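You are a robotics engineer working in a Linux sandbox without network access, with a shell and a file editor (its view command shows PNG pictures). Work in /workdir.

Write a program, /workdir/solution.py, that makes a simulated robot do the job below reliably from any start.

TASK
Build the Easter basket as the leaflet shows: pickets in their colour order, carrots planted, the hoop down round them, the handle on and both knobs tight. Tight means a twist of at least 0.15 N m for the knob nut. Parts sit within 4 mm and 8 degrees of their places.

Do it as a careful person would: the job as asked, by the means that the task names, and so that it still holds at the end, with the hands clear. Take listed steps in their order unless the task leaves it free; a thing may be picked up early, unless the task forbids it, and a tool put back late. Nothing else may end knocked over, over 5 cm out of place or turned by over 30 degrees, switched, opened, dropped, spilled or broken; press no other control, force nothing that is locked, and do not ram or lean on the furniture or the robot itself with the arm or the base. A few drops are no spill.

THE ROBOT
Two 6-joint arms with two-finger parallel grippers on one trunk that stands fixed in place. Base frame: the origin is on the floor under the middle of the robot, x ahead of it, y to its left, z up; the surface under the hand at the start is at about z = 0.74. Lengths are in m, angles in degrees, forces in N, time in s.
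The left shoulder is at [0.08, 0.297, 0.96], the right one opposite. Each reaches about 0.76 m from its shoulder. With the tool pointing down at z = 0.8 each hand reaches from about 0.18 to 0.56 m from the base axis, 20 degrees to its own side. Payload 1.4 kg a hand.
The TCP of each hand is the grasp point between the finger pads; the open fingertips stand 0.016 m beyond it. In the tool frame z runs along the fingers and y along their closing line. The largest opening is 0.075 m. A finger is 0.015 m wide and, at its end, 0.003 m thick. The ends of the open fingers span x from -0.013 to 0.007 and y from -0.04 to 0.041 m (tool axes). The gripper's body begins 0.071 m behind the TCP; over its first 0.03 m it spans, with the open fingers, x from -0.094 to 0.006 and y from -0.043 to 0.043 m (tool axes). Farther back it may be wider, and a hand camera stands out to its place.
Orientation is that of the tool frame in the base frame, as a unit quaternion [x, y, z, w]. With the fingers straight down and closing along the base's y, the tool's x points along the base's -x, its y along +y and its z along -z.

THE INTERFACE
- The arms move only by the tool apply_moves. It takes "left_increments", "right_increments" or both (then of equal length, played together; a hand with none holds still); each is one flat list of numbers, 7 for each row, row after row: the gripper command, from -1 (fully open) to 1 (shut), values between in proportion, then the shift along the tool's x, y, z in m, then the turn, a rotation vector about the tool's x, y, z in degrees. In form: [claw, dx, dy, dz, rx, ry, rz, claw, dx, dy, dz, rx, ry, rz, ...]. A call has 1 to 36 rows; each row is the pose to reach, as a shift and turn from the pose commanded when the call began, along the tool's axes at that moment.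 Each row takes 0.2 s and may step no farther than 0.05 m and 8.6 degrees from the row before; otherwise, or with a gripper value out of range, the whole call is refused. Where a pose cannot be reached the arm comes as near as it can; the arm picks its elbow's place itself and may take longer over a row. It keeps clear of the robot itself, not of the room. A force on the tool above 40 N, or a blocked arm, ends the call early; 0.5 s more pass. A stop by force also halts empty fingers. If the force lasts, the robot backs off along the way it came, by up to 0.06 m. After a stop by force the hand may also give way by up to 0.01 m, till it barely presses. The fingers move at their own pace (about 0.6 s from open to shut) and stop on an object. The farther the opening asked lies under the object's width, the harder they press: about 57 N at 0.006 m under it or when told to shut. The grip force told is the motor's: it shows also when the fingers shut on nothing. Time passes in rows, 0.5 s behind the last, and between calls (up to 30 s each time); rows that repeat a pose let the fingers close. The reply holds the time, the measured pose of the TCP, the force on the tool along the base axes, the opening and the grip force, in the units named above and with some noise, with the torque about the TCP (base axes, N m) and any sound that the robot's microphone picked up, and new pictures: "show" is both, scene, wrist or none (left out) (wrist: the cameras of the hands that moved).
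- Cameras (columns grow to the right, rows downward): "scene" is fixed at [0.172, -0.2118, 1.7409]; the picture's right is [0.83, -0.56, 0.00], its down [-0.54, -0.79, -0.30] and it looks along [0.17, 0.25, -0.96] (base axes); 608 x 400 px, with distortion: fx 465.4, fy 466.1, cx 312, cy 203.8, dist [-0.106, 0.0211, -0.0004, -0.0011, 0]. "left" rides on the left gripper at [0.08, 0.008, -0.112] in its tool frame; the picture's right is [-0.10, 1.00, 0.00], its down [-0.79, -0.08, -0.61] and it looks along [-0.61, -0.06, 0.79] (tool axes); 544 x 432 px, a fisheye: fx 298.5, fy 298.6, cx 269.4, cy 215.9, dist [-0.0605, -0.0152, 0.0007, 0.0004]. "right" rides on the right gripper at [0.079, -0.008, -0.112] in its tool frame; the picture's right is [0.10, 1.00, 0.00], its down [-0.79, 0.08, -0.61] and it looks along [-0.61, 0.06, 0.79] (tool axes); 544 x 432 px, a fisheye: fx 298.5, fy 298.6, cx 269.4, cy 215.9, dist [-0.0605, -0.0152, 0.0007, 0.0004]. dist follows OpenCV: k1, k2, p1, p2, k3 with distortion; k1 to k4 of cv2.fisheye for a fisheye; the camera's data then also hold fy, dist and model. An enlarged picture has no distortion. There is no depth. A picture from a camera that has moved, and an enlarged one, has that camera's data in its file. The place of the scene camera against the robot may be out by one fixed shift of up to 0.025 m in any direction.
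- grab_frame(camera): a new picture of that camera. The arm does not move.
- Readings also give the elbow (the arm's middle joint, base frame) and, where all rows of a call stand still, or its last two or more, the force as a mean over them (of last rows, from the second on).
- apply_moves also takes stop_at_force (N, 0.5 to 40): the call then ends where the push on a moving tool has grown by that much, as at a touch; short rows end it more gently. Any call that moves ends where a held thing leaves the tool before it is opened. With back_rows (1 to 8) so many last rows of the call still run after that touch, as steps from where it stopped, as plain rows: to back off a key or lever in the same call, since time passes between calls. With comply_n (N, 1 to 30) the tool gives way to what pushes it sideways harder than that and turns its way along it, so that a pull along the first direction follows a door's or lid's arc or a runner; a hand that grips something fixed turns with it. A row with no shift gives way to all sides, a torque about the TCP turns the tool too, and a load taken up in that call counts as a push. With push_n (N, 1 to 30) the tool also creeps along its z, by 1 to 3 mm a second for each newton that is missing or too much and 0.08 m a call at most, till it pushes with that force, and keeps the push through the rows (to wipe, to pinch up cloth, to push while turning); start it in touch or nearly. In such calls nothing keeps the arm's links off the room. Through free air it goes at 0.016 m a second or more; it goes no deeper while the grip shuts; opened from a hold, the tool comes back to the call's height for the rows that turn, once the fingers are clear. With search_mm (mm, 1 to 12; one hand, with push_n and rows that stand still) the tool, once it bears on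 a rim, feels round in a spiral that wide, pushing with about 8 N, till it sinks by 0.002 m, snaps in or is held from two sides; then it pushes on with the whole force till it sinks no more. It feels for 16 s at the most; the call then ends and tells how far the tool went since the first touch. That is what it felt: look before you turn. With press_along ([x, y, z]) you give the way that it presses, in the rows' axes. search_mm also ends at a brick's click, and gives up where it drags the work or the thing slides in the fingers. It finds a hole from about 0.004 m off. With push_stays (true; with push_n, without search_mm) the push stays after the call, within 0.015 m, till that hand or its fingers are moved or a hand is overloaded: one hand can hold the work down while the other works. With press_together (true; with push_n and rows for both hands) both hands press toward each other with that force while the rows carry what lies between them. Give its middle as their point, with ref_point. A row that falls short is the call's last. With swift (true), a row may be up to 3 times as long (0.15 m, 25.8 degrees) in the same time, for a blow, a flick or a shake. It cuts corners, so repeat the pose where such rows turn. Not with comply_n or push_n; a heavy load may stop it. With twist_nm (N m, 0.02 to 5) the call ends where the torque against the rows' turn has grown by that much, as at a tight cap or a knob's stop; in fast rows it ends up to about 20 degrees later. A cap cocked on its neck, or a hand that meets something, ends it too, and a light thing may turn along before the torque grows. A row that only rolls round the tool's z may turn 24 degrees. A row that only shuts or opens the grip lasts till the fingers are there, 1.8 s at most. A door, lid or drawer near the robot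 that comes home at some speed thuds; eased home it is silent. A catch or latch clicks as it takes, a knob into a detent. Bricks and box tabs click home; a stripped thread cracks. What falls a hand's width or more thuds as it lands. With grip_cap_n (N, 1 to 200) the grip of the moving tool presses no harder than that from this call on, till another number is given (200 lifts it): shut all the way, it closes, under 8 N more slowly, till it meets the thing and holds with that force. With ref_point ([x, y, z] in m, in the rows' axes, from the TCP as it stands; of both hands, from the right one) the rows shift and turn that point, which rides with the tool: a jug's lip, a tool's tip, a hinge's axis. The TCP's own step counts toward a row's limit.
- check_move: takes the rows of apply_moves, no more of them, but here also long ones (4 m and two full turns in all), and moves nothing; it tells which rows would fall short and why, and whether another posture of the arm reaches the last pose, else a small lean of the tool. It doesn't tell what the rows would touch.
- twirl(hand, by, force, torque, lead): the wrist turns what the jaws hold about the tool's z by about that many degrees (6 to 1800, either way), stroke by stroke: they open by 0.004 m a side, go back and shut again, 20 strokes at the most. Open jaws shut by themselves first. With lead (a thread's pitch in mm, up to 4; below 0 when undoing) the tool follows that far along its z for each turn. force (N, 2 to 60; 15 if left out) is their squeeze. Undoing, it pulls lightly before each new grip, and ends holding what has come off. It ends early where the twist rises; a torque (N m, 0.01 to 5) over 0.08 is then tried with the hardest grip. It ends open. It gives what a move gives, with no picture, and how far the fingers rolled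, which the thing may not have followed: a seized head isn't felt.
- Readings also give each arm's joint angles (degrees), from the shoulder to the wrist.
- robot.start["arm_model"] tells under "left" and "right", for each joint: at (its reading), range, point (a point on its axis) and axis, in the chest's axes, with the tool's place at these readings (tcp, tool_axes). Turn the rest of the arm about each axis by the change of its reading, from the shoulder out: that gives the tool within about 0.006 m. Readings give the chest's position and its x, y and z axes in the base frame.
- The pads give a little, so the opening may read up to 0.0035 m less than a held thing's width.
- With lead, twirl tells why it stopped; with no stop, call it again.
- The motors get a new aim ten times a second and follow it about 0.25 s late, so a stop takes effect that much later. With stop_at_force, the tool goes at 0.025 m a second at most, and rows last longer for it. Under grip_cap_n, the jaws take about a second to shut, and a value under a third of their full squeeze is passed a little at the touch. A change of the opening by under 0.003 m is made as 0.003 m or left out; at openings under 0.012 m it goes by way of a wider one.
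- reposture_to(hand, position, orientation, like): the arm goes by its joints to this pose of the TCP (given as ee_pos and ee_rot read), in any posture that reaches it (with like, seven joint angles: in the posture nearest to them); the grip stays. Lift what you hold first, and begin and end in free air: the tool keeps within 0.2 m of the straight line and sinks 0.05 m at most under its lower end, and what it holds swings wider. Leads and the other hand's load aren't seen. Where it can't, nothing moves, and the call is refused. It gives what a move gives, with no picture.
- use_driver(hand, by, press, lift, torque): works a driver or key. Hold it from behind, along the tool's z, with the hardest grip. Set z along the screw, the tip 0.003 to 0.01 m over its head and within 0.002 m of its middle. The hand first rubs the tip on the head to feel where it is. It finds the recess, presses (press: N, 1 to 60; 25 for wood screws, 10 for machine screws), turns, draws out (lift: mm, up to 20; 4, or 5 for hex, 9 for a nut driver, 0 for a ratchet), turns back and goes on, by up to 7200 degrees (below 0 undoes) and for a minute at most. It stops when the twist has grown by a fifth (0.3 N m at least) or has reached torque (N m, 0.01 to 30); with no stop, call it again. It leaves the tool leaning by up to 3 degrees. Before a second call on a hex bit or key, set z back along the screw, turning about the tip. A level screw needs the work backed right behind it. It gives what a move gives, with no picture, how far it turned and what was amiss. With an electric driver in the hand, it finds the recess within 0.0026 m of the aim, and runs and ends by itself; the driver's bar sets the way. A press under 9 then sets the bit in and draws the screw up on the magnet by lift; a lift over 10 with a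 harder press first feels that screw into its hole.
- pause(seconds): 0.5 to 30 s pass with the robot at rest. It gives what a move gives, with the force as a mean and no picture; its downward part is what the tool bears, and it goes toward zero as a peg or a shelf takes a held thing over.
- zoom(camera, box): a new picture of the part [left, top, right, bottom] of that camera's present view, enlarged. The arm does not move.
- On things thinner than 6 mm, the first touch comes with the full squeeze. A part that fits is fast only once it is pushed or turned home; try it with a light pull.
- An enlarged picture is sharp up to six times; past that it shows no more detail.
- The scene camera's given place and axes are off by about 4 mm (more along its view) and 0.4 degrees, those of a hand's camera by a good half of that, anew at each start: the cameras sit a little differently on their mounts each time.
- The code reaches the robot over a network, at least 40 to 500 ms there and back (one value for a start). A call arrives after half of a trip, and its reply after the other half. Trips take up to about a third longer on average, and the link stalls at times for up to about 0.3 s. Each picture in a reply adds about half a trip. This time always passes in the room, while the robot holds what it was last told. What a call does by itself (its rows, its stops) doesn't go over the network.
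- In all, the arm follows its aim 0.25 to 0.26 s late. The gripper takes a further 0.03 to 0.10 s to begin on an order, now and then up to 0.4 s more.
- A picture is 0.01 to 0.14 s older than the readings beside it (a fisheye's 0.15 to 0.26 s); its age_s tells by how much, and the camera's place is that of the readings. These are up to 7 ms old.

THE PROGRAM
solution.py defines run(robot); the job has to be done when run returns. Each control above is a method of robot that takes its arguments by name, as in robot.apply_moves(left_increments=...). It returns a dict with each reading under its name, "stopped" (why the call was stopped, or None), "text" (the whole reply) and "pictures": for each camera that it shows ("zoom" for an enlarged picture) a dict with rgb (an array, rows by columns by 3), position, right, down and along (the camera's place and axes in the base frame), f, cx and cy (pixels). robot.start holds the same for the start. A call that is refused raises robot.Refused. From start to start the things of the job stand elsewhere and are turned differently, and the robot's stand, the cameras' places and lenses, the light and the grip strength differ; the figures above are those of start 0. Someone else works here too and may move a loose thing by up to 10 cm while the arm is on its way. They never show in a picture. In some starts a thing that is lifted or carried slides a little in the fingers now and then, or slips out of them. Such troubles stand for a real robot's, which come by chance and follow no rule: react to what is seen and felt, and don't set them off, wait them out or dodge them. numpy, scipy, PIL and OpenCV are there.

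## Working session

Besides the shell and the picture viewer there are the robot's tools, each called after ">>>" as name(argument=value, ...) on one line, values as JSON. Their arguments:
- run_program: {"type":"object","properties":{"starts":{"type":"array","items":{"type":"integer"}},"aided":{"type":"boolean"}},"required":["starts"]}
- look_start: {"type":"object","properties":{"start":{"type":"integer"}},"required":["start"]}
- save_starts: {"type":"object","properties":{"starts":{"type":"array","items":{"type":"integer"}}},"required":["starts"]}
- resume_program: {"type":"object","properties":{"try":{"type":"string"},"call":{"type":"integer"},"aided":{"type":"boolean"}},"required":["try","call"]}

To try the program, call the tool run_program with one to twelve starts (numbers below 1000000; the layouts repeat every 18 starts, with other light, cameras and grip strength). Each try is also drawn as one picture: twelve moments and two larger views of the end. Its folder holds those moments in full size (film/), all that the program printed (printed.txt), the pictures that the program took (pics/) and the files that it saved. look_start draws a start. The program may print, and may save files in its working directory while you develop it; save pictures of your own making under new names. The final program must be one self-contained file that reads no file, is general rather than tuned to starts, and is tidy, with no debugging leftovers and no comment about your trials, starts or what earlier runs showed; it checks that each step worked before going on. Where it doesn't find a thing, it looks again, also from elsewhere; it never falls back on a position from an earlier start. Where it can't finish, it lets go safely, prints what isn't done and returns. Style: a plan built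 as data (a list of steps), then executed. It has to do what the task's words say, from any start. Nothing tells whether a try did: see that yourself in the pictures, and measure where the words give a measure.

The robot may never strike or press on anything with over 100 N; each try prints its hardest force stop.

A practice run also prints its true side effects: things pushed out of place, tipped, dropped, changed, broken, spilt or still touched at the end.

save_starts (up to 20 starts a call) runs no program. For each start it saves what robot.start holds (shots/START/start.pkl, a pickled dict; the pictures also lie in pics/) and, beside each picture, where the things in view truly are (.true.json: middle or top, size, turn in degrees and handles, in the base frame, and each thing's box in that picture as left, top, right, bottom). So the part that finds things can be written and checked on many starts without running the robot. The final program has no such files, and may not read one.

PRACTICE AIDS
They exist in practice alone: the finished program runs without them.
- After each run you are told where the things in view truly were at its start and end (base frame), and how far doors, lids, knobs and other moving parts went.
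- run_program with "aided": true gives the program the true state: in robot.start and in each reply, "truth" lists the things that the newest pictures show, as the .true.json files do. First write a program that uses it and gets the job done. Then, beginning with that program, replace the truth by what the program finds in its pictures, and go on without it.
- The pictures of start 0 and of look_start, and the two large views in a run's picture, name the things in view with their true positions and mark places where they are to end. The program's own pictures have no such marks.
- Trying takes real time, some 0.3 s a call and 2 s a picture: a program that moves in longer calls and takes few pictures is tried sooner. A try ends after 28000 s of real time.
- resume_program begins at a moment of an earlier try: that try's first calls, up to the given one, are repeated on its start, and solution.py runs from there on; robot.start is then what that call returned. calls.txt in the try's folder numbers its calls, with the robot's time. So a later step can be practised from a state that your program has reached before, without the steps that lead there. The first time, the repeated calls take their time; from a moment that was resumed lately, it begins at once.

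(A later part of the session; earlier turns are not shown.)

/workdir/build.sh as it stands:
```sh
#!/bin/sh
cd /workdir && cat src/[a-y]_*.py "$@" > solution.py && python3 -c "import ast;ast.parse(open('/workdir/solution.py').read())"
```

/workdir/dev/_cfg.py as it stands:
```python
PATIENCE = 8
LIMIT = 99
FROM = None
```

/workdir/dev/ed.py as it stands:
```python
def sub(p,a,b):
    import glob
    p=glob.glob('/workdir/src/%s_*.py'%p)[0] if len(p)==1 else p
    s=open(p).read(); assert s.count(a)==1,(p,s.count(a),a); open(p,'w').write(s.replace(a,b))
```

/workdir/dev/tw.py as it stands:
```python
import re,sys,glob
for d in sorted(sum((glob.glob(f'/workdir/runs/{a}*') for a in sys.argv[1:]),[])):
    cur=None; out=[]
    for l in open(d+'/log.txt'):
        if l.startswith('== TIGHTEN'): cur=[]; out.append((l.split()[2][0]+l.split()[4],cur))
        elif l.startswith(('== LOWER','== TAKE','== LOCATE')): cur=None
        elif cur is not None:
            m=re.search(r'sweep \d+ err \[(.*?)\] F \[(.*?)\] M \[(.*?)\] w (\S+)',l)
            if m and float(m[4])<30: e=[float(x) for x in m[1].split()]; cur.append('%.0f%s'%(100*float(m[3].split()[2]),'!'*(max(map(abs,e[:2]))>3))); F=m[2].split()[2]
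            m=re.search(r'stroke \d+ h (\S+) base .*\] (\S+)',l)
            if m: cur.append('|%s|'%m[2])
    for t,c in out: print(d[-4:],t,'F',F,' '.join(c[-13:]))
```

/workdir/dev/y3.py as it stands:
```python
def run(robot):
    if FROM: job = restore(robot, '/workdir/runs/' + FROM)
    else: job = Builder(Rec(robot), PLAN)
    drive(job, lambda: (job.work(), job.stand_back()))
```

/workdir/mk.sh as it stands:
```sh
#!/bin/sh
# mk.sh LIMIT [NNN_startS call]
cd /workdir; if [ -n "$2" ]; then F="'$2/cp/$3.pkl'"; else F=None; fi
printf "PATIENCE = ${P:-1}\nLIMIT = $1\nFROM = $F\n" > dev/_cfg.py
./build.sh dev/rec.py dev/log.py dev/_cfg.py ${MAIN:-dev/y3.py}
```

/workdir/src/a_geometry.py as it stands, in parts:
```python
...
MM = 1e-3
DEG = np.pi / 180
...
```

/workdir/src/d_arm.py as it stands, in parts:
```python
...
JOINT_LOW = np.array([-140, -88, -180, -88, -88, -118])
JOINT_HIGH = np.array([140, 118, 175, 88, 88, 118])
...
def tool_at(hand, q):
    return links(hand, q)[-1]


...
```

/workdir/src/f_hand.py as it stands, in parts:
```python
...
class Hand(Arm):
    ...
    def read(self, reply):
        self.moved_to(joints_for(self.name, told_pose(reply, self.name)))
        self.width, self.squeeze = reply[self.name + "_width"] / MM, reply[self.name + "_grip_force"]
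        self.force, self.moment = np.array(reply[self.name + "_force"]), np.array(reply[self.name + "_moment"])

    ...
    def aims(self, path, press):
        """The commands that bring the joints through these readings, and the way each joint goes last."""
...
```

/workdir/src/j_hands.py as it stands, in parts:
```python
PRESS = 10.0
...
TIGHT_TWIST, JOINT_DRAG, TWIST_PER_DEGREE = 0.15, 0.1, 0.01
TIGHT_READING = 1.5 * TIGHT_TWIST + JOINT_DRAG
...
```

```bash
cd /workdir && python3 - <<'EOF'
import sys
sys.path.insert(0,'dev')
from ed import sub
sub('f', "        self.grasp, self.failures = None, 0\n        self.read(reply)", "        self.grasp, self.failures, self.press = None, 0, 0.0\n        self.read(reply)")
sub('f', "            if reply[\"stopped\"] or \"short\" in reply[\"text\"] or (behind > (70 * MM, 15 * DEG)).any():",
 "            if reply[\"stopped\"] or \"short\" in reply[\"text\"] or (behind / (1 + self.press / 12) > (70 * MM, 15 * DEG)).any():")
sub('f', "    def aims(self, path, press):", "    def aims(self, path):")
sub('f', "        for q, down in zip(path, np.broadcast_to(press, len(path))):", "        for q in path:")
sub('f', "weight - down, np.cross", "weight - self.press, np.cross")
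sub('f', "            aims.append(tool_at(self.name, rest + strain + self.lead.mean(0) + way * friction))",
 "            aim = rest + strain + self.lead.mean(0) + way * friction\n            aims.append(tool_at(self.name, np.clip(aim, JOINT_LOW - 2, JOINT_HIGH + 2)))")
sub('f', "        (aims, way), moved = self.aims(path, press), abs(path[-1] - self.q) > 0.5",
 "        self.press = press\n        (aims, way), moved = self.aims(path), abs(path[-1] - self.q) > 0.5")
sub('j', "PRESS = 10.0\n", "LIGHT_PRESS, FIRM_PRESS = 10.0, 22.0\n")
sub('j', "TIGHT_READING = 1.5 * TIGHT_TWIST + JOINT_DRAG", "TIGHT_READING = 1.35 * TIGHT_TWIST + JOINT_DRAG")
sub('j', "            step = min(degrees - done, max(free, np.clip((TIGHT_READING + 0.03 - twist) / TWIST_PER_DEGREE, 5, 24)))",
 "            step = min(degrees - done, max(free, np.clip((TIGHT_READING - twist) / TWIST_PER_DEGREE, 4, 20)))")
sub('j', "for a in angles], press=PRESS)", "for a in angles], press=LIGHT_PRESS if free >= step else FIRM_PRESS)")
EOF
grep -n "aims(" src/*.py dev/log.py; grep -n "PRESS" src/*.py dev/*.py | head; ./tr.sh 066 2019 | tail -22; ls runs/066_start2019/cp | sort -n | tail -12 | tr '\n' ' '
```

```text
src/f_hand.py:83:    def aims(self, path):
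src/f_hand.py:137:        (aims, way), moved = self.aims(path), abs(path[-1] - self.q) > 0.5
src/j_hands.py:3:LIGHT_PRESS, FIRM_PRESS = 10.0, 22.0
src/j_hands.py:181:            hand.sweep([spun(start, axis, a) for a in angles], press=LIGHT_PRESS if free >= step else FIRM_PRESS)
066_start2019: l:lila b3+ l:blue+ l:yell b1+ l:pink+ r:carr b1+ r:carr nw !!187(the carrot stops short of its seat.) nw b10 !!223(the carrot stops short of its seat.) nw b2 !!239(the carrot is not where it was.) LOC N-8+ l:carr nw+ nw r:base >stop l:lila+ l:blue nw+ l:yell nw+ l:pink nw+ nw nw N6 N6 N4 N5 r:hoop b1+ SWING l:hand*+ r:knob Tr+ r:knob Tr+ !!895(the base is not where it was.) LOC !!930(the base is nowhere to be seen.) LOC !!961(the base is nowhere to be seen.) LOC !!992(the base is nowhere to be seen.) LOC !!1023(the base is nowhere to be seen.) LOC !!1054(the base is nowhere to be seen.) LOC !!1085(the base is nowhere to be seen.) LOC !!1116(the base is nowhere to be seen.) | calls 1116
187.pkl 223.pkl 246.pkl 266.pkl 294.pkl 347.pkl 370.pkl 391.pkl 416.pkl 501.pkl 545.pkl 714.pkl 
```

```bash
cd /workdir && P=3 ./mk.sh 99 066_start2019 714 && ls runs/066_start2018/cp runs/066_start2021/cp | sort -n | tr '\n' ' '; cat dev/log.py | head -120
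```

```text
 runs/066_start2018/cp: runs/066_start2021/cp: 18.pkl 19.pkl 44.pkl 45.pkl 66.pkl 72.pkl 88.pkl 95.pkl 116.pkl 117.pkl 143.pkl 148.pkl 169.pkl 181.pkl 196.pkl 219.pkl 236.pkl 240.pkl 259.pkl 261.pkl 280.pkl 282.pkl 306.pkl 329.pkl 330.pkl 376.pkl 386.pkl 406.pkl 543.pkl 574.pkl 
def status(hand, tag, target=None):
    r = hand.cell.robot.last
    e = '' if target is None else 'err %s' % np.r_[(hand.pose()[:3, 3] - target[:3, 3]) / MM, gap(target, hand.pose())[3:] / DEG].round(1)
    print('[%d] t%.0f' % (hand.cell.robot.n, r['clock']), hand.name[0], tag, e, 'F', hand.force, 'M', hand.moment, 'w %.1f' % hand.width, hand.squeeze)
def _wrap(cls, name, before=None, after=None):
    old = getattr(cls, name)
    def new(self, *a, **k):
        if before: before(self, *a, **k)
        out = old(self, *a, **k)
        if after: after(self, *a, **k)
        return out
    setattr(cls, name, new)
def _gd(g):
    R = g.at[:3, :3] @ DOWN[:3, :3].T
    return 'tilt %.0f%s' % (lean_of(R), ' rough' * g.rough)
_wrap(Hand, 'glide', after=lambda h, t, *a, **k: status(h, 'glide z%.1f' % (t[2, 3] / MM - 740), t))
_wrap(Hand, 'travel', after=lambda h, t, *a, **k: status(h, 'travel %s' % t[:3, 3].round(3), t))
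_wrap(Hand, 'grip', after=lambda h, o, **k: status(h, 'grip %.0f' % o))
_wrap(Handler, 'take', before=lambda s, h, t, g, v: print('== TAKE', h.name, t.name, _gd(g), t.pose()[:3, 3].round(3)))
_wrap(Handler, 'lower', before=lambda s, h, t, seat, v: print('== LOWER', h.name, t.name, seat.host and seat.host.name, seat.pose()[:3, 3].round(3)),
      after=lambda s, h, t, seat, v: print('   miss', np.round(seat.miss(t), 1)))
_wrap(Hand, 'sweep', after=lambda h, t, *a, **k: status(h, 'sweep %d' % len(t), t[-1]))
_wrap(Handler, 'stroke', after=lambda s, h, t, d: print('   stroke', d, 'h %.1f' % t.seat.miss(t).height, 'base', (s.base.pose()[:2, 3] / MM).round(1), '%.1f' % yaw_of(s.base.pose())))
_wrap(Handler, 'approach', before=lambda s, h, t, g, v, **k: t.seat and t.seat.spin and print('== TIGHTEN', h.name, _gd(g)))
_na = Seat.next_aim
def _next_aim(s, blocked):
    a = _na(s, blocked)
    if blocked: print('   BLOCKED', len(blocked), blocked[-1].round(1), 'aim', a.round(1))
    return a
Seat.next_aim = _next_aim
_wrap(Builder, 'inspect', before=lambda s, **k: print('== INSPECT'), after=lambda s, **k: print('   worst', np.abs([g.miss(t) for g, t in s.fitted.items()]).max(0).round(1), 'carrots', [round(g.miss(t).lean, 1) for g, t in s.fitted.items() if t in s.carrots], np.round([s.overhang(p) for p in s.pickets], 1) if len(s.fitted) == 11 else ''))
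_wrap(Handler, 'straighten', before=lambda s, t: print('== NUDGE', t.name, '%.1f' % (-t.seat.miss(t).lean if t in s.carrots else s.overhang(t))), after=lambda s, t: print('   now %.1f' % s.overhang(t)))
_wrap(Handler, 'swing_out', before=lambda s, t: print('== SWING', t.middle().round(3), '%.0f' % yaw_of(t.pose())), after=lambda s, t: print('   swung to', t.middle().round(3), '%.0f' % yaw_of(t.pose())))
_wrap(Hand, 'sidestep', before=lambda h: print('== SIDESTEP'))
_cw = Finder.call_witness
def _call_witness(s, *a):
    h = _cw(s, *a)
    if not h: print('== NO WITNESS')
    return h
Finder.call_witness = _call_witness
_wrap(Finder, 'locate', before=lambda s, t: print('== LOCATE', t.name, t.middle().round(3)), after=lambda s, t: print('   found at', t.middle().round(3), 'lean %.0f' % lean_of(t.pose()), 'askew' * t.askew, 'low %.1f' % (t.corners()[:, 2].min() / MM - 740)))
_wrap(Builder, 'dig_out', before=lambda s, t: (checkpoint(s), print('== DIG', t.name)))
class _P(pickle.Pickler):
    def persistent_id(s, o):
        if isinstance(o, Rec): return 'Rec!'
        if isinstance(o, type) and globals().get(o.__name__) is o and o.__module__ == Cell.__module__: return o.__name__
class _Any:
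    def __new__(c, *a): return object.__new__(c)
class _U(pickle.Unpickler):
    def persistent_load(s, n): return None if n == 'Rec!' else _Any if n == 'Step' else globals()[n]
def checkpoint(job):
    os.makedirs('cp', exist_ok=True)
    with open('cp/%d.pkl' % job.cell.robot.n, 'wb') as f: _P(f).dump((job, job.cell.robot.n))
    print('CHECKPOINT', job.cell.robot.n, 'fitted', len(job.fitted), 'real %.0f' % (time.time() - job.cell.robot.t0))
def restore(robot, path):
    job, n = _U(open(path, 'rb')).load(); job.cell.robot = Rec(robot); job.cell.robot.n = n
    fresh = kinds()
    for name, kind in job.cell.kinds.items(): kind.__dict__.update(fresh[name].__dict__)
    for t in job.cell.things: t.__dict__.pop('shape', None)
    job.cell.trunk.at = at_mm(-10, 0, 5)
    job.plan = PLAN; job.troubles = 0
    for t in job.cell.things:
        for k in ('false_alarms', 'fallen', 'askew'): t.__dict__.setdefault(k, 0)
    for step, seats in zip(PLAN, job.seats):
        for (_, at), seat in zip(step.parts, seats):
            dz = at[2] * MM - seat.at[2, 3]; seat.at[2, 3] += dz
            seat.__init__(seat.host, seat.at, kind=seat.kind, **step.seat)
            if abs(dz) > 1e-6 and seat in job.fitted: job.settle(job.fitted[seat], seat)
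    for seat in job.rack_slots + job.rack_holes: seat.__init__(seat.host, seat.at, seat.levels)
    for h in job.hands:
        h.load = h.burden()
        if h.grasp is not None and h.held(): h.grasp = min(h.held().kind.grasps, key=lambda g: abs(g.at - h.grasp.at).sum())
    return job
class Enough(Exception): pass
LIMIT = 99
def _adv(job, k):
    checkpoint(job)
    if len(job.fitted) >= LIMIT: raise Enough
_wrap(Builder, 'advance', before=_adv, after=lambda j, k: print('FITTED', *[(t.name, np.round(g.miss(t), 1)) for g, t in list(j.fitted.items())[-1:]]))
def drive(job, go):
    try: go()
    except Enough: pass
    except Exception: builtins.print(traceback.format_exc()[-700:])
    r = job.cell.robot
    builtins.print('fitted', len(job.fitted), 'calls', r.n, 'real %.0f busy %.0f' % (time.time() - r.t0, r.busy))
```

>>> resume_program(try="066_start2019", call=714)

```text
start 2019: the program ran to its end; ended at 1703 s after 194 calls; force stops 0; side effects: none; picture: runs/067_start2019/film.png
truly, at the start (base frame, m): basket base middle [0.428, -0.063, 0.816], turned -88.0 degrees; pink picket middle [0.467, 0.14, 0.791], turned -99.0 degrees; yellow picket middle [0.415, 0.095, 0.791], turned -99.0 degrees; blue picket middle [0.38, 0.153, 0.791], turned -99.0 degrees; lilac picket middle [0.51, 0.133, 0.791], turned -99.0 degrees; lilac picket middle [0.459, 0.089, 0.791], turned -99.0 degrees; blue picket middle [0.423, 0.147, 0.791], turned -99.0 degrees; yellow picket middle [0.372, 0.102, 0.791], turned -99.0 degrees; pink picket middle [0.502, 0.082, 0.791], turned -99.0 degrees; felt carrot middle [0.262, 0.07, 0.798], turned -95.0 degrees; felt carrot middle [0.258, 0.015, 0.798], turned -95.0 degrees; felt carrot middle [0.253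, -0.041, 0.798], turned -95.0 degrees; basket hoop middle [0.461, -0.304, 0.747], turned 125.0 degrees; basket handle middle [0.208, 0.219, 0.757], turned -89.0 degrees; knob nut middle [0.529, -0.163, 0.752], turned -40.0 degrees; knob nut middle [0.226, -0.172, 0.752], turned 103.0 degrees
truly, at the end (base frame, m): basket base middle [0.369, -0.118, 0.816], turned 28.0 degrees; pink picket middle [0.348, -0.178, 0.791], turned 27.0 degrees; yellow picket middle [0.363, -0.073, 0.791], turned -153.0 degrees; blue picket middle [0.401, -0.147, 0.791], turned 28.0 degrees; lilac picket middle [0.43, -0.135, 0.791], turned 28.0 degrees; lilac picket middle [0.308, -0.102, 0.791], turned 28.0 degrees; blue picket middle [0.335, -0.087, 0.791], turned -152.0 degrees; yellow picket middle [0.374, -0.162, 0.791], turned 28.0 degrees; pink picket middle [0.39, -0.059, 0.791], turned -152.0 degrees; felt carrot middle [0.369, -0.119, 0.798], turned 72.0 degrees; felt carrot middle [0.334, -0.137, 0.798], turned -32.0 degrees; felt carrot middle [0.404, -0.1, 0.798], turned 147.0 degrees; basket hoop middle [0.369, -0.118, 0.811], turned -153.0 degrees; basket handle middle [0.368, -0.118, 0.892], turned 27.0 degrees; knob nut middle [0.3, -0.155, 0.894], turned 65.0 degrees; knob nut middle [0.438, -0.082, 0.894], turned -133.0 degrees
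fitted 14 calls 908 real 743 busy 700
```

```bash
cd /workdir && python3 dev/tw.py 067; grep -n "sweep\|stroke\|INSPECT\|worst\|Trying" runs/067_start2019/log.txt | tail -24 | cut -c1-170; grep -n "sweep\|stroke\|INSPECT\|worst\|Trying" runs/066_start2019/log.txt | tail -24 | cut -c1-170 | head -18; grep "^truly\|start 2019" -c runs/066_start2019/*.txt
```

```text
2019 r5 F 18.7 2 4 6 |-146.7| 9 5 6 7 5 8 26 31 |-146.6|
196:[865] t1623 r sweep 5 err [-1.   0.4 -3.6 -0.4  0.7 -0.4] F [-1.4  0.1 20.5] M [-0.07  0.24  0.1 ] w 25.8 54.0
197:[866] t1624 r sweep 5 err [-1.3  0.1 -3.9 -0.3  0.7 -0.5] F [-2.9 -1.8 20.4] M [-0.07  0.18  0.08] w 25.8 53.8
198:[867] t1626 r sweep 5 err [-1.  -0.  -4.1  0.   0.8 -0.4] F [-4.7 -2.3 19.8] M [-0.03 -0.11  0.06] w 25.8 53.9
199:[868] t1628 r sweep 5 err [-0.6 -1.  -3.8  0.4  0.7 -0.7] F [-2.7 -1.  20. ] M [ 0.05 -0.05  0.09] w 25.8 54.1
200:[869] t1630 r sweep 5 err [-1.1 -1.3 -3.6  0.5  0.2 -0.5] F [ 2.1  2.8 19.3] M [-0.07  0.13  0.07] w 25.8 53.9
201:[870] t1632 r sweep 5 err [-1.2 -1.2 -4.   0.6 -0.  -0.6] F [ 2.7  2.2 19.6] M [-0.05  0.15  0.08] w 25.8 54.0
202:[871] t1634 r sweep 5 err [-1.1 -1.  -4.   0.5 -0.3 -0.5] F [ 1.7  2.  19.1] M [ 0.06 -0.06  0.02] w 25.8 53.7
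203:[872] t1635 r sweep 5 err [-1.2 -1.  -4.   0.7 -0.3 -0.5] F [ 1.7  1.  20. ] M [ 0.08 -0.02  0.04] w 25.8 54.3
204:[873] t1637 r sweep 3 err [-1.9 -1.2 -4.2  0.7 -0.3 -0.2] F [ 3.   3.3 18.9] M [-0.17  0.12  0.06] w 25.8 54.6
205:   stroke 165 h 0.5 base [ 365.8 -133.6] -146.7
208:[878] t1643 r sweep 12 err [-1.4 -0.8 -0.2 -0.3 -0.1 -0.2] F [3.3 1.7 0.4] M [ 0.02 -0.02  0.  ] w 40.6 0.0
212:[882] t1648 r sweep 5 err [-0.1  0.5 -3.9 -0.5  0.4 -0.1] F [-3.4  0.5 20.3] M [ 0.02 -0.08  0.09] w 25.5 54.2
213:[883] t1650 r sweep 5 err [-0.1  0.1 -3.9 -0.3  0.7 -0.5] F [-1.3 -0.5 20.3] M [-0.05  0.    0.05] w 25.5 54.1
214:[884] t1652 r sweep 5 err [-0.2 -0.3 -4.   0.   1.  -0.4] F [-1.6 -1.2 19.9] M [0.11 0.11 0.06] w 25.5 54.1
215:[885] t1654 r sweep 5 err [-0.2 -0.9 -4.3  0.2  1.  -0.7] F [-0.1  1.6 21.2] M [ 0.   -0.03  0.07] w 25.5 53.5
216:[886] t1655 r sweep 5 err [-1.2 -1.6 -4.1  0.5  0.2 -0.6] F [ 2.   1.6 18.5] M [0.15 0.01 0.05] w 25.5 54.0
217:[887] t1657 r sweep 5 err [-0.6 -1.1 -4.3  0.7  0.  -0.9] F [ 2.3  0.3 18.1] M [ 0.21 -0.07  0.08] w 25.5 53.9
218:[888] t1659 r sweep 5 err [-1.2 -1.6 -4.9  0.7 -0.6 -2. ] F [ 2.4  1.9 19.8] M [ 0.05 -0.01  0.26] w 25.5 54.2
219:[889] t1660 r sweep 3 err [-1.2 -1.7 -5.   0.4 -0.4 -2.1] F [ 0.2  1.5 18.7] M [-0.02 -0.04  0.31] w 25.5 53.7
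220:   stroke 165 h 0.1 base [ 366.4 -133.1] -146.6
224:== INSPECT
266:Trying again: the lilac picket is not where it was.
344:Trying again: no way to bring the lilac picket.
346:Trying again: no way to bring the lilac picket.
1734:[863] t1601 r sweep 6 err [-1.1 -0.5 -2.1  0.5 -0.3 -0.3] F [1.1 1.  8.6] M [ 0.21 -0.3   0.02] w 25.5 54.2
1735:   stroke 165 h 0.6 base [ 361.2 -134.4] -146.7
1738:[868] t1608 r sweep 12 err [-2.3 -0.3 -0.3 -0.2 -0.  -0.1] F [3.4 2.1 0. ] M [ 0.04 -0.03 -0.02] w 40.6 0.0
1742:[872] t1613 r sweep 6 err [ 0.3  0.4 -1.9 -0.2  0.1 -0. ] F [-4.8 -2.   7.4] M [ 0.05 -0.25  0.05] w 25.8 53.9
1743:[873] t1615 r sweep 6 err [ 0.7  0.3 -1.9 -0.1  0.3 -0.3] F [-3.4 -1.8  8.5] M [ 0.07 -0.07  0.09] w 25.8 53.7
1744:[874] t1617 r sweep 6 err [ 0.5  0.1 -2.2  0.   0.4 -0.5] F [-2.9 -1.4  8.6] M [0.02 0.14 0.04] w 25.8 53.4
1745:[875] t1619 r sweep 6 err [-0.2 -1.1 -1.8  0.2 -0.1 -0.5] F [4.5 2.7 8.3] M [0.04 0.16 0.1 ] w 25.8 54.1
1746:[876] t1621 r sweep 6 err [ 0.1 -0.6 -1.8  0.4 -0.  -1.2] F [2.6 0.3 8.4] M [0.37 0.1  0.09] w 25.8 53.7
1747:[877] t1623 r sweep 6 err [-7.1 -1.8 -1.8  1.3  0.8 -1.8] F [ 0.6 -0.4  8.2] M [ 0.36 -0.11  0.16] w 25.8 53.7
1748:[878] t1624 r sweep 5 err [-13.6  -2.2  -1.7   2.4   0.8  -3. ] F [1.8 0.9 9.8] M [ 0.31 -0.11  0.25] w 25.8 54.5
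1749:[879] t1626 r sweep 3 err [-13.1  -2.3  -1.6   2.4   0.8  -3.5] F [-3.1 -1.4  6.8] M [ 0.14 -0.05  0.3 ] w 25.8 53.5
1750:   stroke 165 h 0.0 base [ 361.2 -134.3] -146.6
1754:[884] t1633 r sweep 12 err [-0.3  0.3 -0.5 -0.2 -0.1 -0.2] F [2.  2.4 0.9] M [ 0.   -0.04 -0.02] w 40.6 0.1
1757:[887] t1637 r sweep 6 err [-0.9 -0.1 -2.7 -0.3  0.9 -3.7] F [-0.8 -0.8  8.3] M [-0.14  0.3   0.35] w 25.5 53.9
1758:   stroke 165 h 0.1 base [ 343.2 -139. ] -144.3
1762:== INSPECT
1815:Trying again: the base is not where it was.
1899:Trying again: the base is nowhere to be seen.
runs/066_start2019/calls.txt:0
runs/066_start2019/log.txt:0
runs/066_start2019/printed.txt:0
```

```bash
cd /workdir && sed -n 220,350p runs/067_start2019/log.txt | cut -c1-190 | grep -v "^$" | head -130; cat src/g_cell.py
```

```text
   stroke 165 h 0.1 base [ 366.4 -133.1] -146.6
[891] t1663 r grip 41  F [0.4 0.3 0.3] M [-0.02 -0.01 -0.02] w 40.6 0.1
[892] t1665 r glide z197.3 err [-0.2  0.  -1.8  0.2  0.3  0. ] F [-7.1 -4.6 -2.3] M [ 0.   -0.1   0.08] w 40.6 0.0
FITTED ('knob nut', array([-0. ,  0.6,  0.1,  0.2,  0. ]))
== INSPECT
[893] t1669 r travel [ 0.296 -0.164  1.025] err [ 1.4 -1.2 -0.5  0.3 -0.1  0.1] F [4.2 0.3 1.7] M [ 0.01  0.02 -0.03] w 74.5 0.1
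   [894] see r picket rack share 1.00/1.00 n 192 moved [-1.   0.1 -0.4 -0.1  0.1  0.1]
   [894] see r carrot rack share 1.00/1.00 n 112 moved [ 0.3 -0.5 -0.2 -0.  -0.  -0. ]
   [895] see r blue picket share 0.34/0.34 n 61 moved [-2.9 -5.9  0.4  0.2 -0.2 -1.6]
   [895] see r blue picket share 0.36/0.36 n 34 moved [ -1.6 -13.2   2.1  -4.5   2.6  -0.7]
   [895] see r yellow picket share 0.85/0.85 n 54 moved [  2.2 -11.4  -0.2  -1.6   0.3  -3.6]
   [895] see r pink picket share 0.03/0.10 n 26 moved [-4.8  2.1 -0.2 -0.1  0.2  2.9]
   [895] see r pink picket share 0.99/0.99 n 18 moved [ 1.3  0.3 -0.  -4.7  2.8  0.1]
   [895] see r carrot share 0.83/0.83 n 21 moved [-2.4  1.9  0.4 -2.1  5.4 -0. ]
   [895] see r carrot share 0.83/0.83 n 22 moved [-2.1  1.7  0.4 -2.1  5.2  0.6]
   [895] see r carrot share 0.87/0.87 n 22 moved [ 1.7  1.1 -0.1  0.3  0.8  0.9]
   [895] see r carrot share 0.70/0.70 n 16 moved [-0.4 -0.3 -0.   0.3 -0.7 -0.2]
   [895] see r carrot share 0.60/0.63 n 16 moved [-0.  -0.7  0.   0.7 -0.4  0.2]
   [895] see r lilac picket share 0.77/0.77 n 18 moved [-2.8  1.8 -0.3 -0.2  0.   0.9]
   [895] see r lilac picket share 0.58/0.77 n 32 moved [-0.8 -1.   0.3 -2.9  1.5 -1.2]
   [895] see r blue picket share 0.89/0.89 n 17 moved [ 3.  -2.5 -0.7  0.4 -0.  -0.2]
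   [895] see r pink picket share 0.94/0.94 n 43 moved [-2.1  4.7 -0.4 -0.2  0.  -2.9]
   [895] see r hoop share 0.86/0.89 n 242 moved [ 2.2 -2.5  0.2  0.   0.   1.8]
   [895] see r handle share 0.83/0.95 n 107 moved [ 0.2  0.7 -0.1 -0.2  0.2  0.4]
   [895] see r handle share 0.82/0.96 n 104 moved [-0.3  0.7 -0.1 -0.3  0.6  0.4]
   [895] see r knob nut share 1.00/1.00 n 81 moved [-0.1 -0.2  0.3  0.  -0.  -0. ]
   [895] see r knob nut share 0.95/0.95 n 73 moved [-0.3 -0.6  0.5  0.1 -0.   0. ]
[896] t1675 l travel [0.282 0.003 1.006] err [ 1.3  1.3 -1.1 -0.5  0.1 -0.3] F [ 1.7 -1.7  0.6] M [0.01 0.01 0.07] w 75.0 0.1
   [897] see l base share 0.96/0.96 n 86 moved [ 0.4 -0.5  0.3  0.  -0.1  0.1]
   [898] see l lilac picket share 0.50/0.50 n 40 moved [ 0.3  1.   1.2  0.1  0.2 -0.2]
   [898] see l lilac picket share 0.54/0.54 n 42 moved [-0.1  0.   0.2 -2.5  0.3  0. ]
   [898] see l blue picket share 0.98/0.98 n 43 moved [-0.2 -0.3 -0.4  0.  -0.3  0. ]
   [898] see l yellow picket share 1.00/1.00 n 50 moved [-0.6 -0.  -0.7 -0.4 -5.3  2. ]
   [898] see l carrot share 0.88/0.88 n 44 moved [ 0.3 -1.8  0.5 -3.8 -2.  -0. ]
   [898] see l carrot share 0.91/0.91 n 45 moved [-0.9 -0.6  0.7 -1.4 -1.5  0. ]
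   [898] see l carrot share 0.91/0.91 n 44 moved [ 1.   0.9  1.4  2.9  1.4 -0. ]
   [898] see l lilac picket share 0.99/0.99 n 52 moved [-0.6  0.2 -0.  -0.   0.1 -0.1]
   [898] see l blue picket share 1.00/1.00 n 76 moved [ 0.1  0.1  0.2  0.1  0.  -0.1]
   [898] see l yellow picket share 1.00/1.00 n 49 moved [-0.2 -0.2  0.3  0.2 -0.2 -0.1]
   [898] see l pink picket share 1.00/1.00 n 46 moved [ 0.3  0.3  0.1  0.  -0.2  0.1]
   [898] see l hoop share 0.78/0.94 n 366 moved [ 0.6  0.1 -0.6  0.1 -0.1  0. ]
   [898] see l hoop share 0.78/0.94 n 366 moved [ 0.7  0.1 -0.6  0.1 -0.2  0.1]
   [898] see l handle share 0.50/0.78 n 193 moved [-0.  -0.   0.1 -0.1 -0.   0. ]
   [898] see l handle share 0.50/0.78 n 193 moved [-0.   0.   0.1 -0.5 -0.   0.1]
   [898] see l knob nut share 0.95/0.95 n 71 moved [ 0.1  0.  -0.2 -0.   0.   0. ]
   [898] see l knob nut share 0.94/0.94 n 75 moved [-0.1  0.  -0.5 -0.  -0.  -0. ]
Trying again: the lilac picket is not where it was.
== LOCATE lilac picket [ 0.425 -0.141  0.793]
   [899] see l base share 0.97/0.97 n 86 moved [ 0.3 -0.1  0.1  0.  -0.   0. ]
   [899] see l lilac picket share 0.05/0.05 n 30 moved [-0.1  0.  -1.2  2.2 -4.5 -0.1]
   [900] see r base share 0.80/0.80 n 17 moved [-0.5  0.2  0.2  0.   0.1  0. ]
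   [900] see r picket rack share 1.00/1.00 n 192 moved [-0.1 -0.  -0.2 -0.1  0.   0. ]
   [900] see r carrot rack share 1.00/1.00 n 112 moved [ 0.1 -0.3 -0.1 -0.  -0.   0. ]
   [900] see r lilac picket share 0.01/0.01 n 60 moved [ 0.1  0.2  0.1 -6.2  4.5 -0.3]
   [900] see r lilac picket share 0.01/0.01 n 99 moved [ 0.1  0.3 -0.8 -9.9  0.2  0.2]
   [900] see r lilac picket share 0.01/0.01 n 151 moved [ 0.   0.  -0.8  3.4 -3.8  0.3]
   [900] see r lilac picket share 0.00/0.00 n 115 moved [ 0.   0.1 -0.   0.4 -0.1 -0. ]
   [900] see r lilac picket share 0.01/0.01 n 123 moved [-0.   0.   0.   2.9 -1.1  0.1]
   [900] see r lilac picket share 0.01/0.01 n 151 moved [-0.1 -0.8  6.5  2.7 -0.7  0. ]
   [900] see r lilac picket share 0.00/0.00 n 116 moved [ 0.2  0.2  0.2 -5.3  7.9  0.1]
   [900] see r lilac picket share 0.01/0.01 n 127 moved [ 0.1  0.2  1.4 -3.4  2.  -0.1]
   [900] see r lilac picket share 0.01/0.01 n 151 moved [-0.  -0.   0.7  0.2 -1.4  0.2]
   [900] see r lilac picket share 0.01/0.01 n 115 moved [ 0.   0.  -0.   1.  -0.4 -0.1]
   [900] see r lilac picket share 0.01/0.01 n 123 moved [ 0.1  0.2 -0.  -5.   1.6 -0. ]
   [900] see r lilac picket share 0.01/0.01 n 151 moved [-0.  -0.1 -0.5  2.8 -1.2  0.1]
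   [900] see r lilac picket share 0.00/0.00 n 116 moved [ 0.   0.1 -0.  -3.7  1.9  0.2]
   [900] see r lilac picket share 0.01/0.01 n 132 moved [ 0.3  0.3  3.8 -4.1  4.5  0. ]
   [900] see r lilac picket share 0.01/0.01 n 151 moved [ 0.1  0.2  0.5 -5.1  2.4 -0. ]
   [900] see r lilac picket share 0.01/0.01 n 115 moved [-0.2 -0.2 -0.   3.  -2.4  0.2]
   [900] see r lilac picket share 0.00/0.00 n 123 moved [-0.  -0.   0.   0.5 -0.2 -0. ]
   [900] see r lilac picket share 0.01/0.01 n 151 moved [ 0.3  0.2  7.9 -4.   1.9 -0.3]
   [900] see r lilac picket share 0.00/0.00 n 115 moved [ 0.1  0.2 -0.1 -5.2  2.8  0.3]
   [900] see r lilac picket share 0.01/0.01 n 136 moved [ 0.7  0.8  4.4 -8.5  7.7 -0. ]
   [900] see r lilac picket share 0.01/0.01 n 151 moved [ 0.2  0.3  1.  -4.7  5.5 -0.1]
   [900] see r lilac picket share 0.01/0.01 n 114 moved [ -0.2   0.1  -0.4  -6.8 -12.4   0. ]
   [900] see r lilac picket share 0.00/0.00 n 105 moved [ 0.   0.  -0.2 -0.6  0.3 -0.1]
   [900] see r lilac picket share 0.01/0.01 n 117 moved [ 0.  -0.2  4.9  1.9 -1.2 -0. ]
   [900] see r lilac picket share 0.96/0.96 n 20 moved [ 0.   0.2  0.  -0.9  0.2  0.7]
   [900] see r lilac picket share 0.89/0.89 n 22 moved [ 0.   0.2 -1.6 -0.5  3.   0.7]
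   [900] see r lilac picket share 0.77/0.77 n 23 moved [-0.   0.2 -2.9 -0.2  5.3  0.6]
[901] t1683 l travel [0.25 0.45 1.  ] err [ 0.4 -0.6  1.3  0.5 -0.   0.5] F [-2.9 -1.9 -1.9] M [-0.03 -0.07  0.02] w 75.0 0.1
[902] t1686 r travel [ 0.25 -0.45  1.  ] err [ 0.3 -2.7 -0.2  0.7 -0.2 -0.3] F [-0.7  2.  -2.2] M [-0.03 -0.03 -0.04] w 74.5 0.1
   [903] see s base share 0.99/0.99 n 186 moved [-0.8  0.4 -0.1 -0.   0.1  0.1]
   [903] see s picket rack share 1.00/1.00 n 174 moved [-0.3  0.5  0.2 -0.  -0.   0. ]
   [903] see s carrot rack share 1.00/1.00 n 65 moved [-0.1  0.   0.1  0.  -0.  -0. ]
   [903] see s lilac picket share 0.00/0.00 n 120 moved [ 0.  -0.2  0.1  7.1 -1.4  0. ]
   [903] see s lilac picket share 0.01/0.01 n 78 moved [ 0.  -0.3  2.3  5.5 -0.2  0. ]
   [903] see s lilac picket share 0.01/0.01 n 96 moved [-0.1 -1.1 10.8  1.3 -0.4  0. ]
   [903] see s lilac picket share 0.01/0.01 n 73 moved [ 0.1 -0.2  0.1  7.4 -2.5  0. ]
   [903] see s lilac picket share 0.00/0.00 n 127 moved [ 0.3 -0.1  1.8  2.   6.6 -0.1]
   [903] see s lilac picket share 0.01/0.01 n 96 moved [-0.4 -1.1 10.6  1.  -2.1  0.1]
   [903] see s lilac picket share 0.00/0.00 n 120 moved [-0.  -0.1  0.1  5.1 -0.7  0. ]
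   [903] see s lilac picket share 0.00/0.00 n 131 moved [-0.  -0.2  1.3  3.3 -0.6  0. ]
   [903] see s lilac picket share 0.01/0.01 n 151 moved [-0.2 -0.7  9.4 -0.5 -0.8  0. ]
   [903] see s lilac picket share 0.01/0.01 n 72 moved [ 0.1 -0.1  0.1  5.2 -0.9  0. ]
   [903] see s lilac picket share 0.01/0.01 n 77 moved [ 0.1 -0.1  1.3  3.2 -1.1  0. ]
   [903] see s lilac picket share 0.01/0.01 n 96 moved [-0.3 -0.7 10.3 -1.2 -1.8 -0. ]
   [903] see s lilac picket share 0.01/0.01 n 72 moved [ 0.1 -0.1  0.1  3.3 -0.1 -0. ]
   [903] see s lilac picket share 0.01/0.01 n 77 moved [ 0.1 -0.1  0.9  1.5  0.  -0. ]
   [903] see s lilac picket share 0.01/0.01 n 151 moved [-0.1 -0.3  9.  -2.6 -0.7  0. ]
   [903] see s lilac picket share 0.01/0.01 n 72 moved [ 0.1 -0.1  0.1  3.5 -0.7  0. ]
   [903] see s lilac picket share 0.01/0.01 n 77 moved [ 0.1 -0.1  0.8  1.6 -1.2  0. ]
   [903] see s lilac picket share 0.01/0.01 n 96 moved [-0.3 -0.3 10.5 -3.2 -2.   0.1]
   [903] see s lilac picket share 0.01/0.01 n 119 moved [-0.   0.2 -0.1 -7.8 -0.6 -0.1]
   [903] see s lilac picket share 0.01/0.01 n 125 moved [ 0.  -0.1 -1.8 -9.6 -0.7 -0.1]
   [903] see s lilac picket share 0.01/0.01 n 96 moved [ 0.  -0.7  9.6  0.5 -0.9  0. ]
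   [903] see s lilac picket share 0.01/0.01 n 72 moved [-0.   0.2 -0.1 -8.9 -0.8 -0.1]
   [903] see s lilac picket share 0.00/0.00 n 76 moved [ 0.1  0.   0.   0.1 -0.8  0. ]
   [903] see s lilac picket share 0.00/0.00 n 96 moved [-0.1 -0.6  9.   0.6 -0.7  0.1]
   [903] see s lilac picket share 0.96/0.96 n 30 moved [-0.5 -0.2  0.  -0.6  0.9  0.2]
   [903] see s lilac picket share 0.98/0.98 n 30 moved [ 0.1  0.  -0.   1.3  1.5  0.2]
   [903] see s lilac picket share 0.92/0.92 n 40 moved [ 0.1  0.1 -0.9  2.8  2.4  0.3]
[904] t1690 r travel [ 0.3  -0.23  0.97] err [-2.2 -3.8 -1.3 -0.2  0.5  0.3] F [0.3 0.1 0.4] M [-0.05  0.06  0.05] w 74.5 0.0
   [905] see r base share 0.81/0.81 n 78 moved [-2.9  0.2  1.5  0.3  0.5 -0.1]
   [905] see r base share 0.75/0.75 n 76 moved [-2.3 -2.2  0.2  0.3  0.2  1.6]
   [905] see r picket rack share 1.00/1.00 n 178 moved [-1.7 -0.2 -3.7 -0.4  0.2  0.2]
   [905] see r carrot rack share 1.00/1.00 n 150 moved [-0.8  2.4  0.  -0.  -0.   0.2]
[906] t1693 r travel [ 0.3  -0.04  0.97] err [-0.5  2.5  0.9 -0.1 -0.6 -0.2] F [-2.7 -3.3 -1.8] M [ 0.01 -0.06  0.05] w 74.5 0.1
   [907] see r base share 0.93/0.93 n 129 moved [ 1.7  0.5  0.   0.1 -0.2  0.2]
   [907] see r picket rack share 1.00/1.00 n 157 moved [ 2.5  2.8  1.3  0.1 -0.1 -0. ]
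   [907] see r carrot rack share 1.00/1.00 n 138 moved [ 1.9 -2.4  0.1  0.  -0.1 -0.2]
   [907] see r lilac picket share 0.96/0.96 n 38 moved [ 0.6  0.7 -2.8 -0.3 -0.5 -0.1]
   found at [ 0.425 -0.144  0.801] lean 3  low 14.9
CHECKPOINT 907 fitted 14 real 728
Trying again: no way to bring the lilac picket.
CHECKPOINT 907 fitted 14 real 731
Trying again: no way to bring the lilac picket.
[908] t1703 r travel [ 0.25 -0.45  1.  ] err [-0.7  0.6  0.4 -0.2  0.3 -0.2] F [ 2.2 -0.6  0.6] M [ 0.08  0.01 -0.04] w 74.5 0.0


# ---------------------------------------------------------------- looking

class Cell:
    """The robot, its cameras and the things before it."""

    def __init__(self, robot):
        self.robot, self.belief, self.things, self.kinds = robot, Belief(), [], kinds()
        self.hands = {name: Hand(self, name, robot.start) for name in HANDS}
        self.lenses = {name: Lens(picture) for name, picture in robot.start["pictures"].items()}
        self.balance = {name: table_tone(picture) for name, picture in robot.start["pictures"].items()}
        self.mounts = {name: inverse(told_pose(robot.start, name)) @ self.lenses[name].told for name in HANDS}
        self.cameras = {name: Node(self.belief, self.mounts[name], doubt(2.2, 0.25), self.hands[name]) for name in HANDS}
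        self.cameras["scene"] = Node(self.belief, self.lenses["scene"].told, doubt(15, 0.5))
        self.trunk, self.backdrop = self.add("trunk"), self.add("backdrop")
        self.trunk.at, self.trunk.found, self.ground = at_mm(-10, 0, 5), True, np.zeros((0, 2))

    def add(self, kind):
        self.things.append(Thing(self.belief, self.kinds[kind]))
        return self.things[-1]

    def call(self, method, **arguments):
        try:
            reply = getattr(self.robot, method)(**arguments)
        except self.robot.Refused as refusal:
            raise Trouble(f"{method} was refused: {refusal}") from None
        for name, hand in self.hands.items():
            if name + "_force" in reply:
                hand.read(reply)
        return reply

    def riders(self, node):
        return [thing for thing in self.things if thing.rides_on(node)]

    def scenery(self, without):
        """Surface points of all things, less one and what rides on it."""
        return np.vstack([carry(t.pose(), t.shape.skin) for t in self.things
                          if t.found and t is not without and not t.rides_on(without)])

    def hindrances(self, thing):
        """Surface points of all that is in the way of taking a thing; the fingertips may graze what it has fallen on."""
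        return self.scenery(thing) - (0, 0, 3 * MM * thing.askew)

    def cloud(self, hand):
        """Surface points of all that stands in this hand's way."""
        return np.vstack([self.scenery(hand)] + [other.skin() for other in self.hands.values() if other is not hand])

    def note_ground(self, *things):
        """Where a part of the kit has stood is free table; the leaflet stands behind all of that."""
        self.ground = np.vstack([self.ground] + [t.corners()[:, :2] for t in things])
        self.backdrop.at, self.backdrop.found = shift(self.ground[:, 0].max() + 18 * MM, 0, TABLE), True

    def view(self, camera, points=None):
        """A new picture, enlarged on these points of the room if any are given."""
        if points is None:
            picture = self.call("grab_frame", camera=camera)["pictures"][camera]
        else:
            lens = self.lenses[camera]
            pixels = lens.project(carry(inverse(self.cameras[camera].pose()), points))
            half = np.clip(np.ptp(pixels, axis=0).max() / 2 + 10, 46, 150)
            middle = np.clip((pixels.min(0) + pixels.max(0)) / 2, half, lens.size - half)
            picture = self.call("zoom", camera=camera, box=[int(v) for v in (*middle - half, *middle + half)])["pictures"]["zoom"]
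        view = View(camera, picture, self.balance[camera])
        if camera in self.hands:
            self.hands[camera].moved_to(joints_for(camera, view.told @ inverse(self.mounts[camera])))
        return view

    def screens(self, camera, node):
        """The things that may hide a node from a camera at that pose."""
        return [(t.shape, inverse(node.pose() if t.rides_on(node) else camera) @ t.pose(), t.rides_on(node))
                for t in self.things if (t.found or t.rides_on(node)) and t not in (node, self.backdrop)]

    def fit(self, view, node, shape, spread):
        camera = self.cameras[view.camera].pose()
        hands = [(hand_shape(round(h.width)), inverse(camera) @ h.pose(), False) for h in self.hands.values() if h is not node]
        return track(view, shape, inverse(camera) @ node.pose(), spread + doubt(0.15, 0.1), self.screens(camera, node) + hands)

    def accept(self, view, node, fit):
        """Learn from a fit; but not how a round thing is turned, and hardly how a standing carrot slants or how far
        a small thing in the fingers is from the camera."""
        floor = doubt(0.08, (0.06, 0.06, 1000 if node in self.things and node.kind.round else 0.06))
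        if node.name == "carrot" and node.seat:
            floor = floor + doubt_at(at_mm(z=-75), 0.3, (8, 8, 0))
        if node.parent is self.hands.get(view.camera, self) and node.shape.size < SMALL:
            sight = unit(inverse(fit.place)[:3, 3])
            vague = np.array([np.r_[sight * 15 * MM, 0, 0, 0], np.r_[0, 0, 0, np.cross(sight, (0, 0, 10 * DEG))]])
            floor = floor + vague.T @ vague
        soften = np.linalg.inv(np.eye(6) + fit.information @ floor)
        self.belief.learn(self.cameras[view.camera], node, fit.place, soften @ fit.information, soften @ fit.pull)

    def measure(self, view, thing):
        """Learn a thing's pose from a view. False if it is not about where it is believed, None if it is out of sight."""
        expected, spread = self.belief.expect(self.cameras[view.camera], thing)
        fit = self.fit(view, thing, thing.shape, spread)
        if fit.count < (15 if fit.seen > 0.1 else 40) or np.trace(spread[:3, :3]) > (thing.shape.size / 2) ** 2:
            return None
        if fit.share < 0.85:
            wider = self.fit(view, thing, thing.shape, spread + thing.unrest())
            fit = wider if wider.share > fit.share + 0.06 and wider.count > 0.6 * fit.count else fit
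        on_posts = thing.seat is not None and thing.shape.size > SMALL
        if fit.fair < 0.7 - 0.12 * min(thing.false_alarms + on_posts, 2):
            votes = [self.measure(view, rider) for rider in self.riders(thing) if rider.found]
            return None if votes.count(True) > votes.count(False) + 1 else False
        if fit.share < 0.45:
            return None
        if fit.surprise(expected, spread + doubt(0.15, 0.1), thing.unrest()) > 14:
            in_other_hand = isinstance(thing.parent, Arm) and thing.parent.name != view.camera
            if fit.count < (100 if on_posts else 35) or in_other_hand and fit.share < 0.92:
                return None
            thing.loosen(thing.unrest())
        self.accept(view, thing, fit)
        return True

    def measure_fingers(self, view):
        hand = self.hands[view.camera]
        fit = self.fit(view, hand, hand_shape(round(hand.width)), self.belief.expect(self.cameras[view.camera], hand)[1])
        if fit.share > 0.7:
            self.accept(view, hand, fit)

    def overlaps(self, thing):
        """Whether the thing is believed to be where another one is."""
        def apart(a, b):
            return Body([(a.shape, np.eye(4))]).clearance(a.pose(), carry(b.pose(), b.shape.skin), floor=0)

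        return any(min(apart(thing, t), apart(t, thing)) < -4.5 * MM
                   or t.kind is thing.kind and np.linalg.norm(t.middle() - thing.middle()) < 12 * MM for t in self.things
                   if t.found and t not in (thing, thing.parent, self.backdrop, self.trunk) and not t.rides_on(thing))

    def covered(self, view, thing, counts):
        """The pixels of a view that show such solids of other things as count."""
        mask, back = np.zeros(view.size[::-1], np.uint8), inverse(self.cameras[view.camera].pose())
        for other in self.things:
            for solid in other.shape.solids if other.found and other not in (thing, self.backdrop, self.trunk) else ():
                corners = carry(other.pose(), solid.corners)
                if counts(solid.paint, corners) and view.shows(carry(back, corners)).any():
                    cv2.fillConvexPoly(mask, cv2.convexHull(np.rint(view.project(carry(back, corners))).astype(np.int32)), 1)
        return mask

    def unexplained(self, view, thing, paint):
        """How much of a paint of the thing each pixel shows, but for that of other things."""
        return view.painted(paint) * (1 - self.covered(view, thing, lambda other, _: other == paint))

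    def votes(self, view, thing):
        """For each paint of the thing, each pixel's vote in a poll."""
        hidden = self.covered(view, thing, lambda _, corners: corners[:, 2].max() > TABLE + 25 * MM)
        shown = np.array([self.unexplained(view, thing, paint) for paint in thing.kind.paints])
        return shown - 0.8 * (1 - shown) * (1 - np.maximum(hidden, view.painted("finger")))

    def floor(self, without):
        """For each cell of AREA, the height above which a thing may show."""
        floor = np.where(AREA[..., 0] < self.backdrop.at[0, 3] - 8 * MM, TABLE, np.inf)
        points = self.scenery(without)
        points = points[points[:, 2] < TABLE + 20 * MM]
        np.maximum.at(floor, cell_of(points), points[:, 2])
        return cv2.erode(cv2.dilate(floor, np.ones((3, 3))), np.ones((5, 5))) - 2 * MM

    def unladen(self, view, thing, place):
        """The share of the parts in a rack that a view does not show, were the rack at that place."""
        middles = [carry(place @ t.at, t.shape.middle) for t in self.riders(thing)]
        if not (middles and thing.name.endswith("rack")):
            return 0.0
        return 1 - np.max([sampled(view.painted(p), view.project(np.array(middles))) for p in (*COLOURS, "carrot")], 0).mean()

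    def spot(self, view, thing, allowed, rests, seats=()):
        """Look for a thing all over a view: on the table, and in these seats or part of the way into them."""
        def suppose(seat, at):
            if seat:
                thing.put(seat.host, at, doubt((0.4, 0.4, 3 if at[2, 3] > seat.at[2, 3] else 0), 0))
                thing.loosen(thing.unrest())
            else:
                thing.put(None, at, doubt_at(pose(at[:3, :3]), (60, 60, 0.2), (0.05, 0.05, 30)))
            thing.seat = seat
            return self.belief.expect(camera, thing)

        camera, best, before = self.cameras[view.camera], (0.74, None), thing.pose()
        paint = self.unexplained(view, thing, thing.kind.paint)
        guesses = [(None, max(at @ thing.kind.variants, key=lambda turned: (turned * before)[:3, :3].sum()))
                   for at in likely_poses(view, camera.pose(), paint, thing.kind, rests, allowed)]
        guesses += [(seat, seat.at @ at_mm(z=z)) for seat in seats if seat.host.found for z in np.arange(0, max(seat.levels) + 1, 6)]
        for seat, at in guesses:
            expected, spread = suppose(seat, at)
            fit = self.fit(view, thing, thing.shape, spread if seat else doubt_at(pose(at[:3, :3]), (4, 4, 6), (1.5, 1.5, 4)))
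            merit = fit.share * min(1, 0.5 + fit.seen + 0.02 * len(self.riders(thing))) - 0.25 * self.unladen(view, thing, fit.place)
            merit += (0.02 if at[2, 3] > seat.at[2, 3] else 0.04) if seat else 0
            if (fit.count >= 25 and merit > best[0] and not self.overlaps(thing)
                    and fit.surprise(expected, spread, doubt(100, 30)) < (100 if view.camera == "scene" else 30)):
                best = merit, fit, seat, at
        thing.put(None, before, np.zeros((6, 6)))
        if best[1]:
            suppose(*best[2:])
            self.accept(view, thing, best[1])
            thing.found = True
        return thing.found
```

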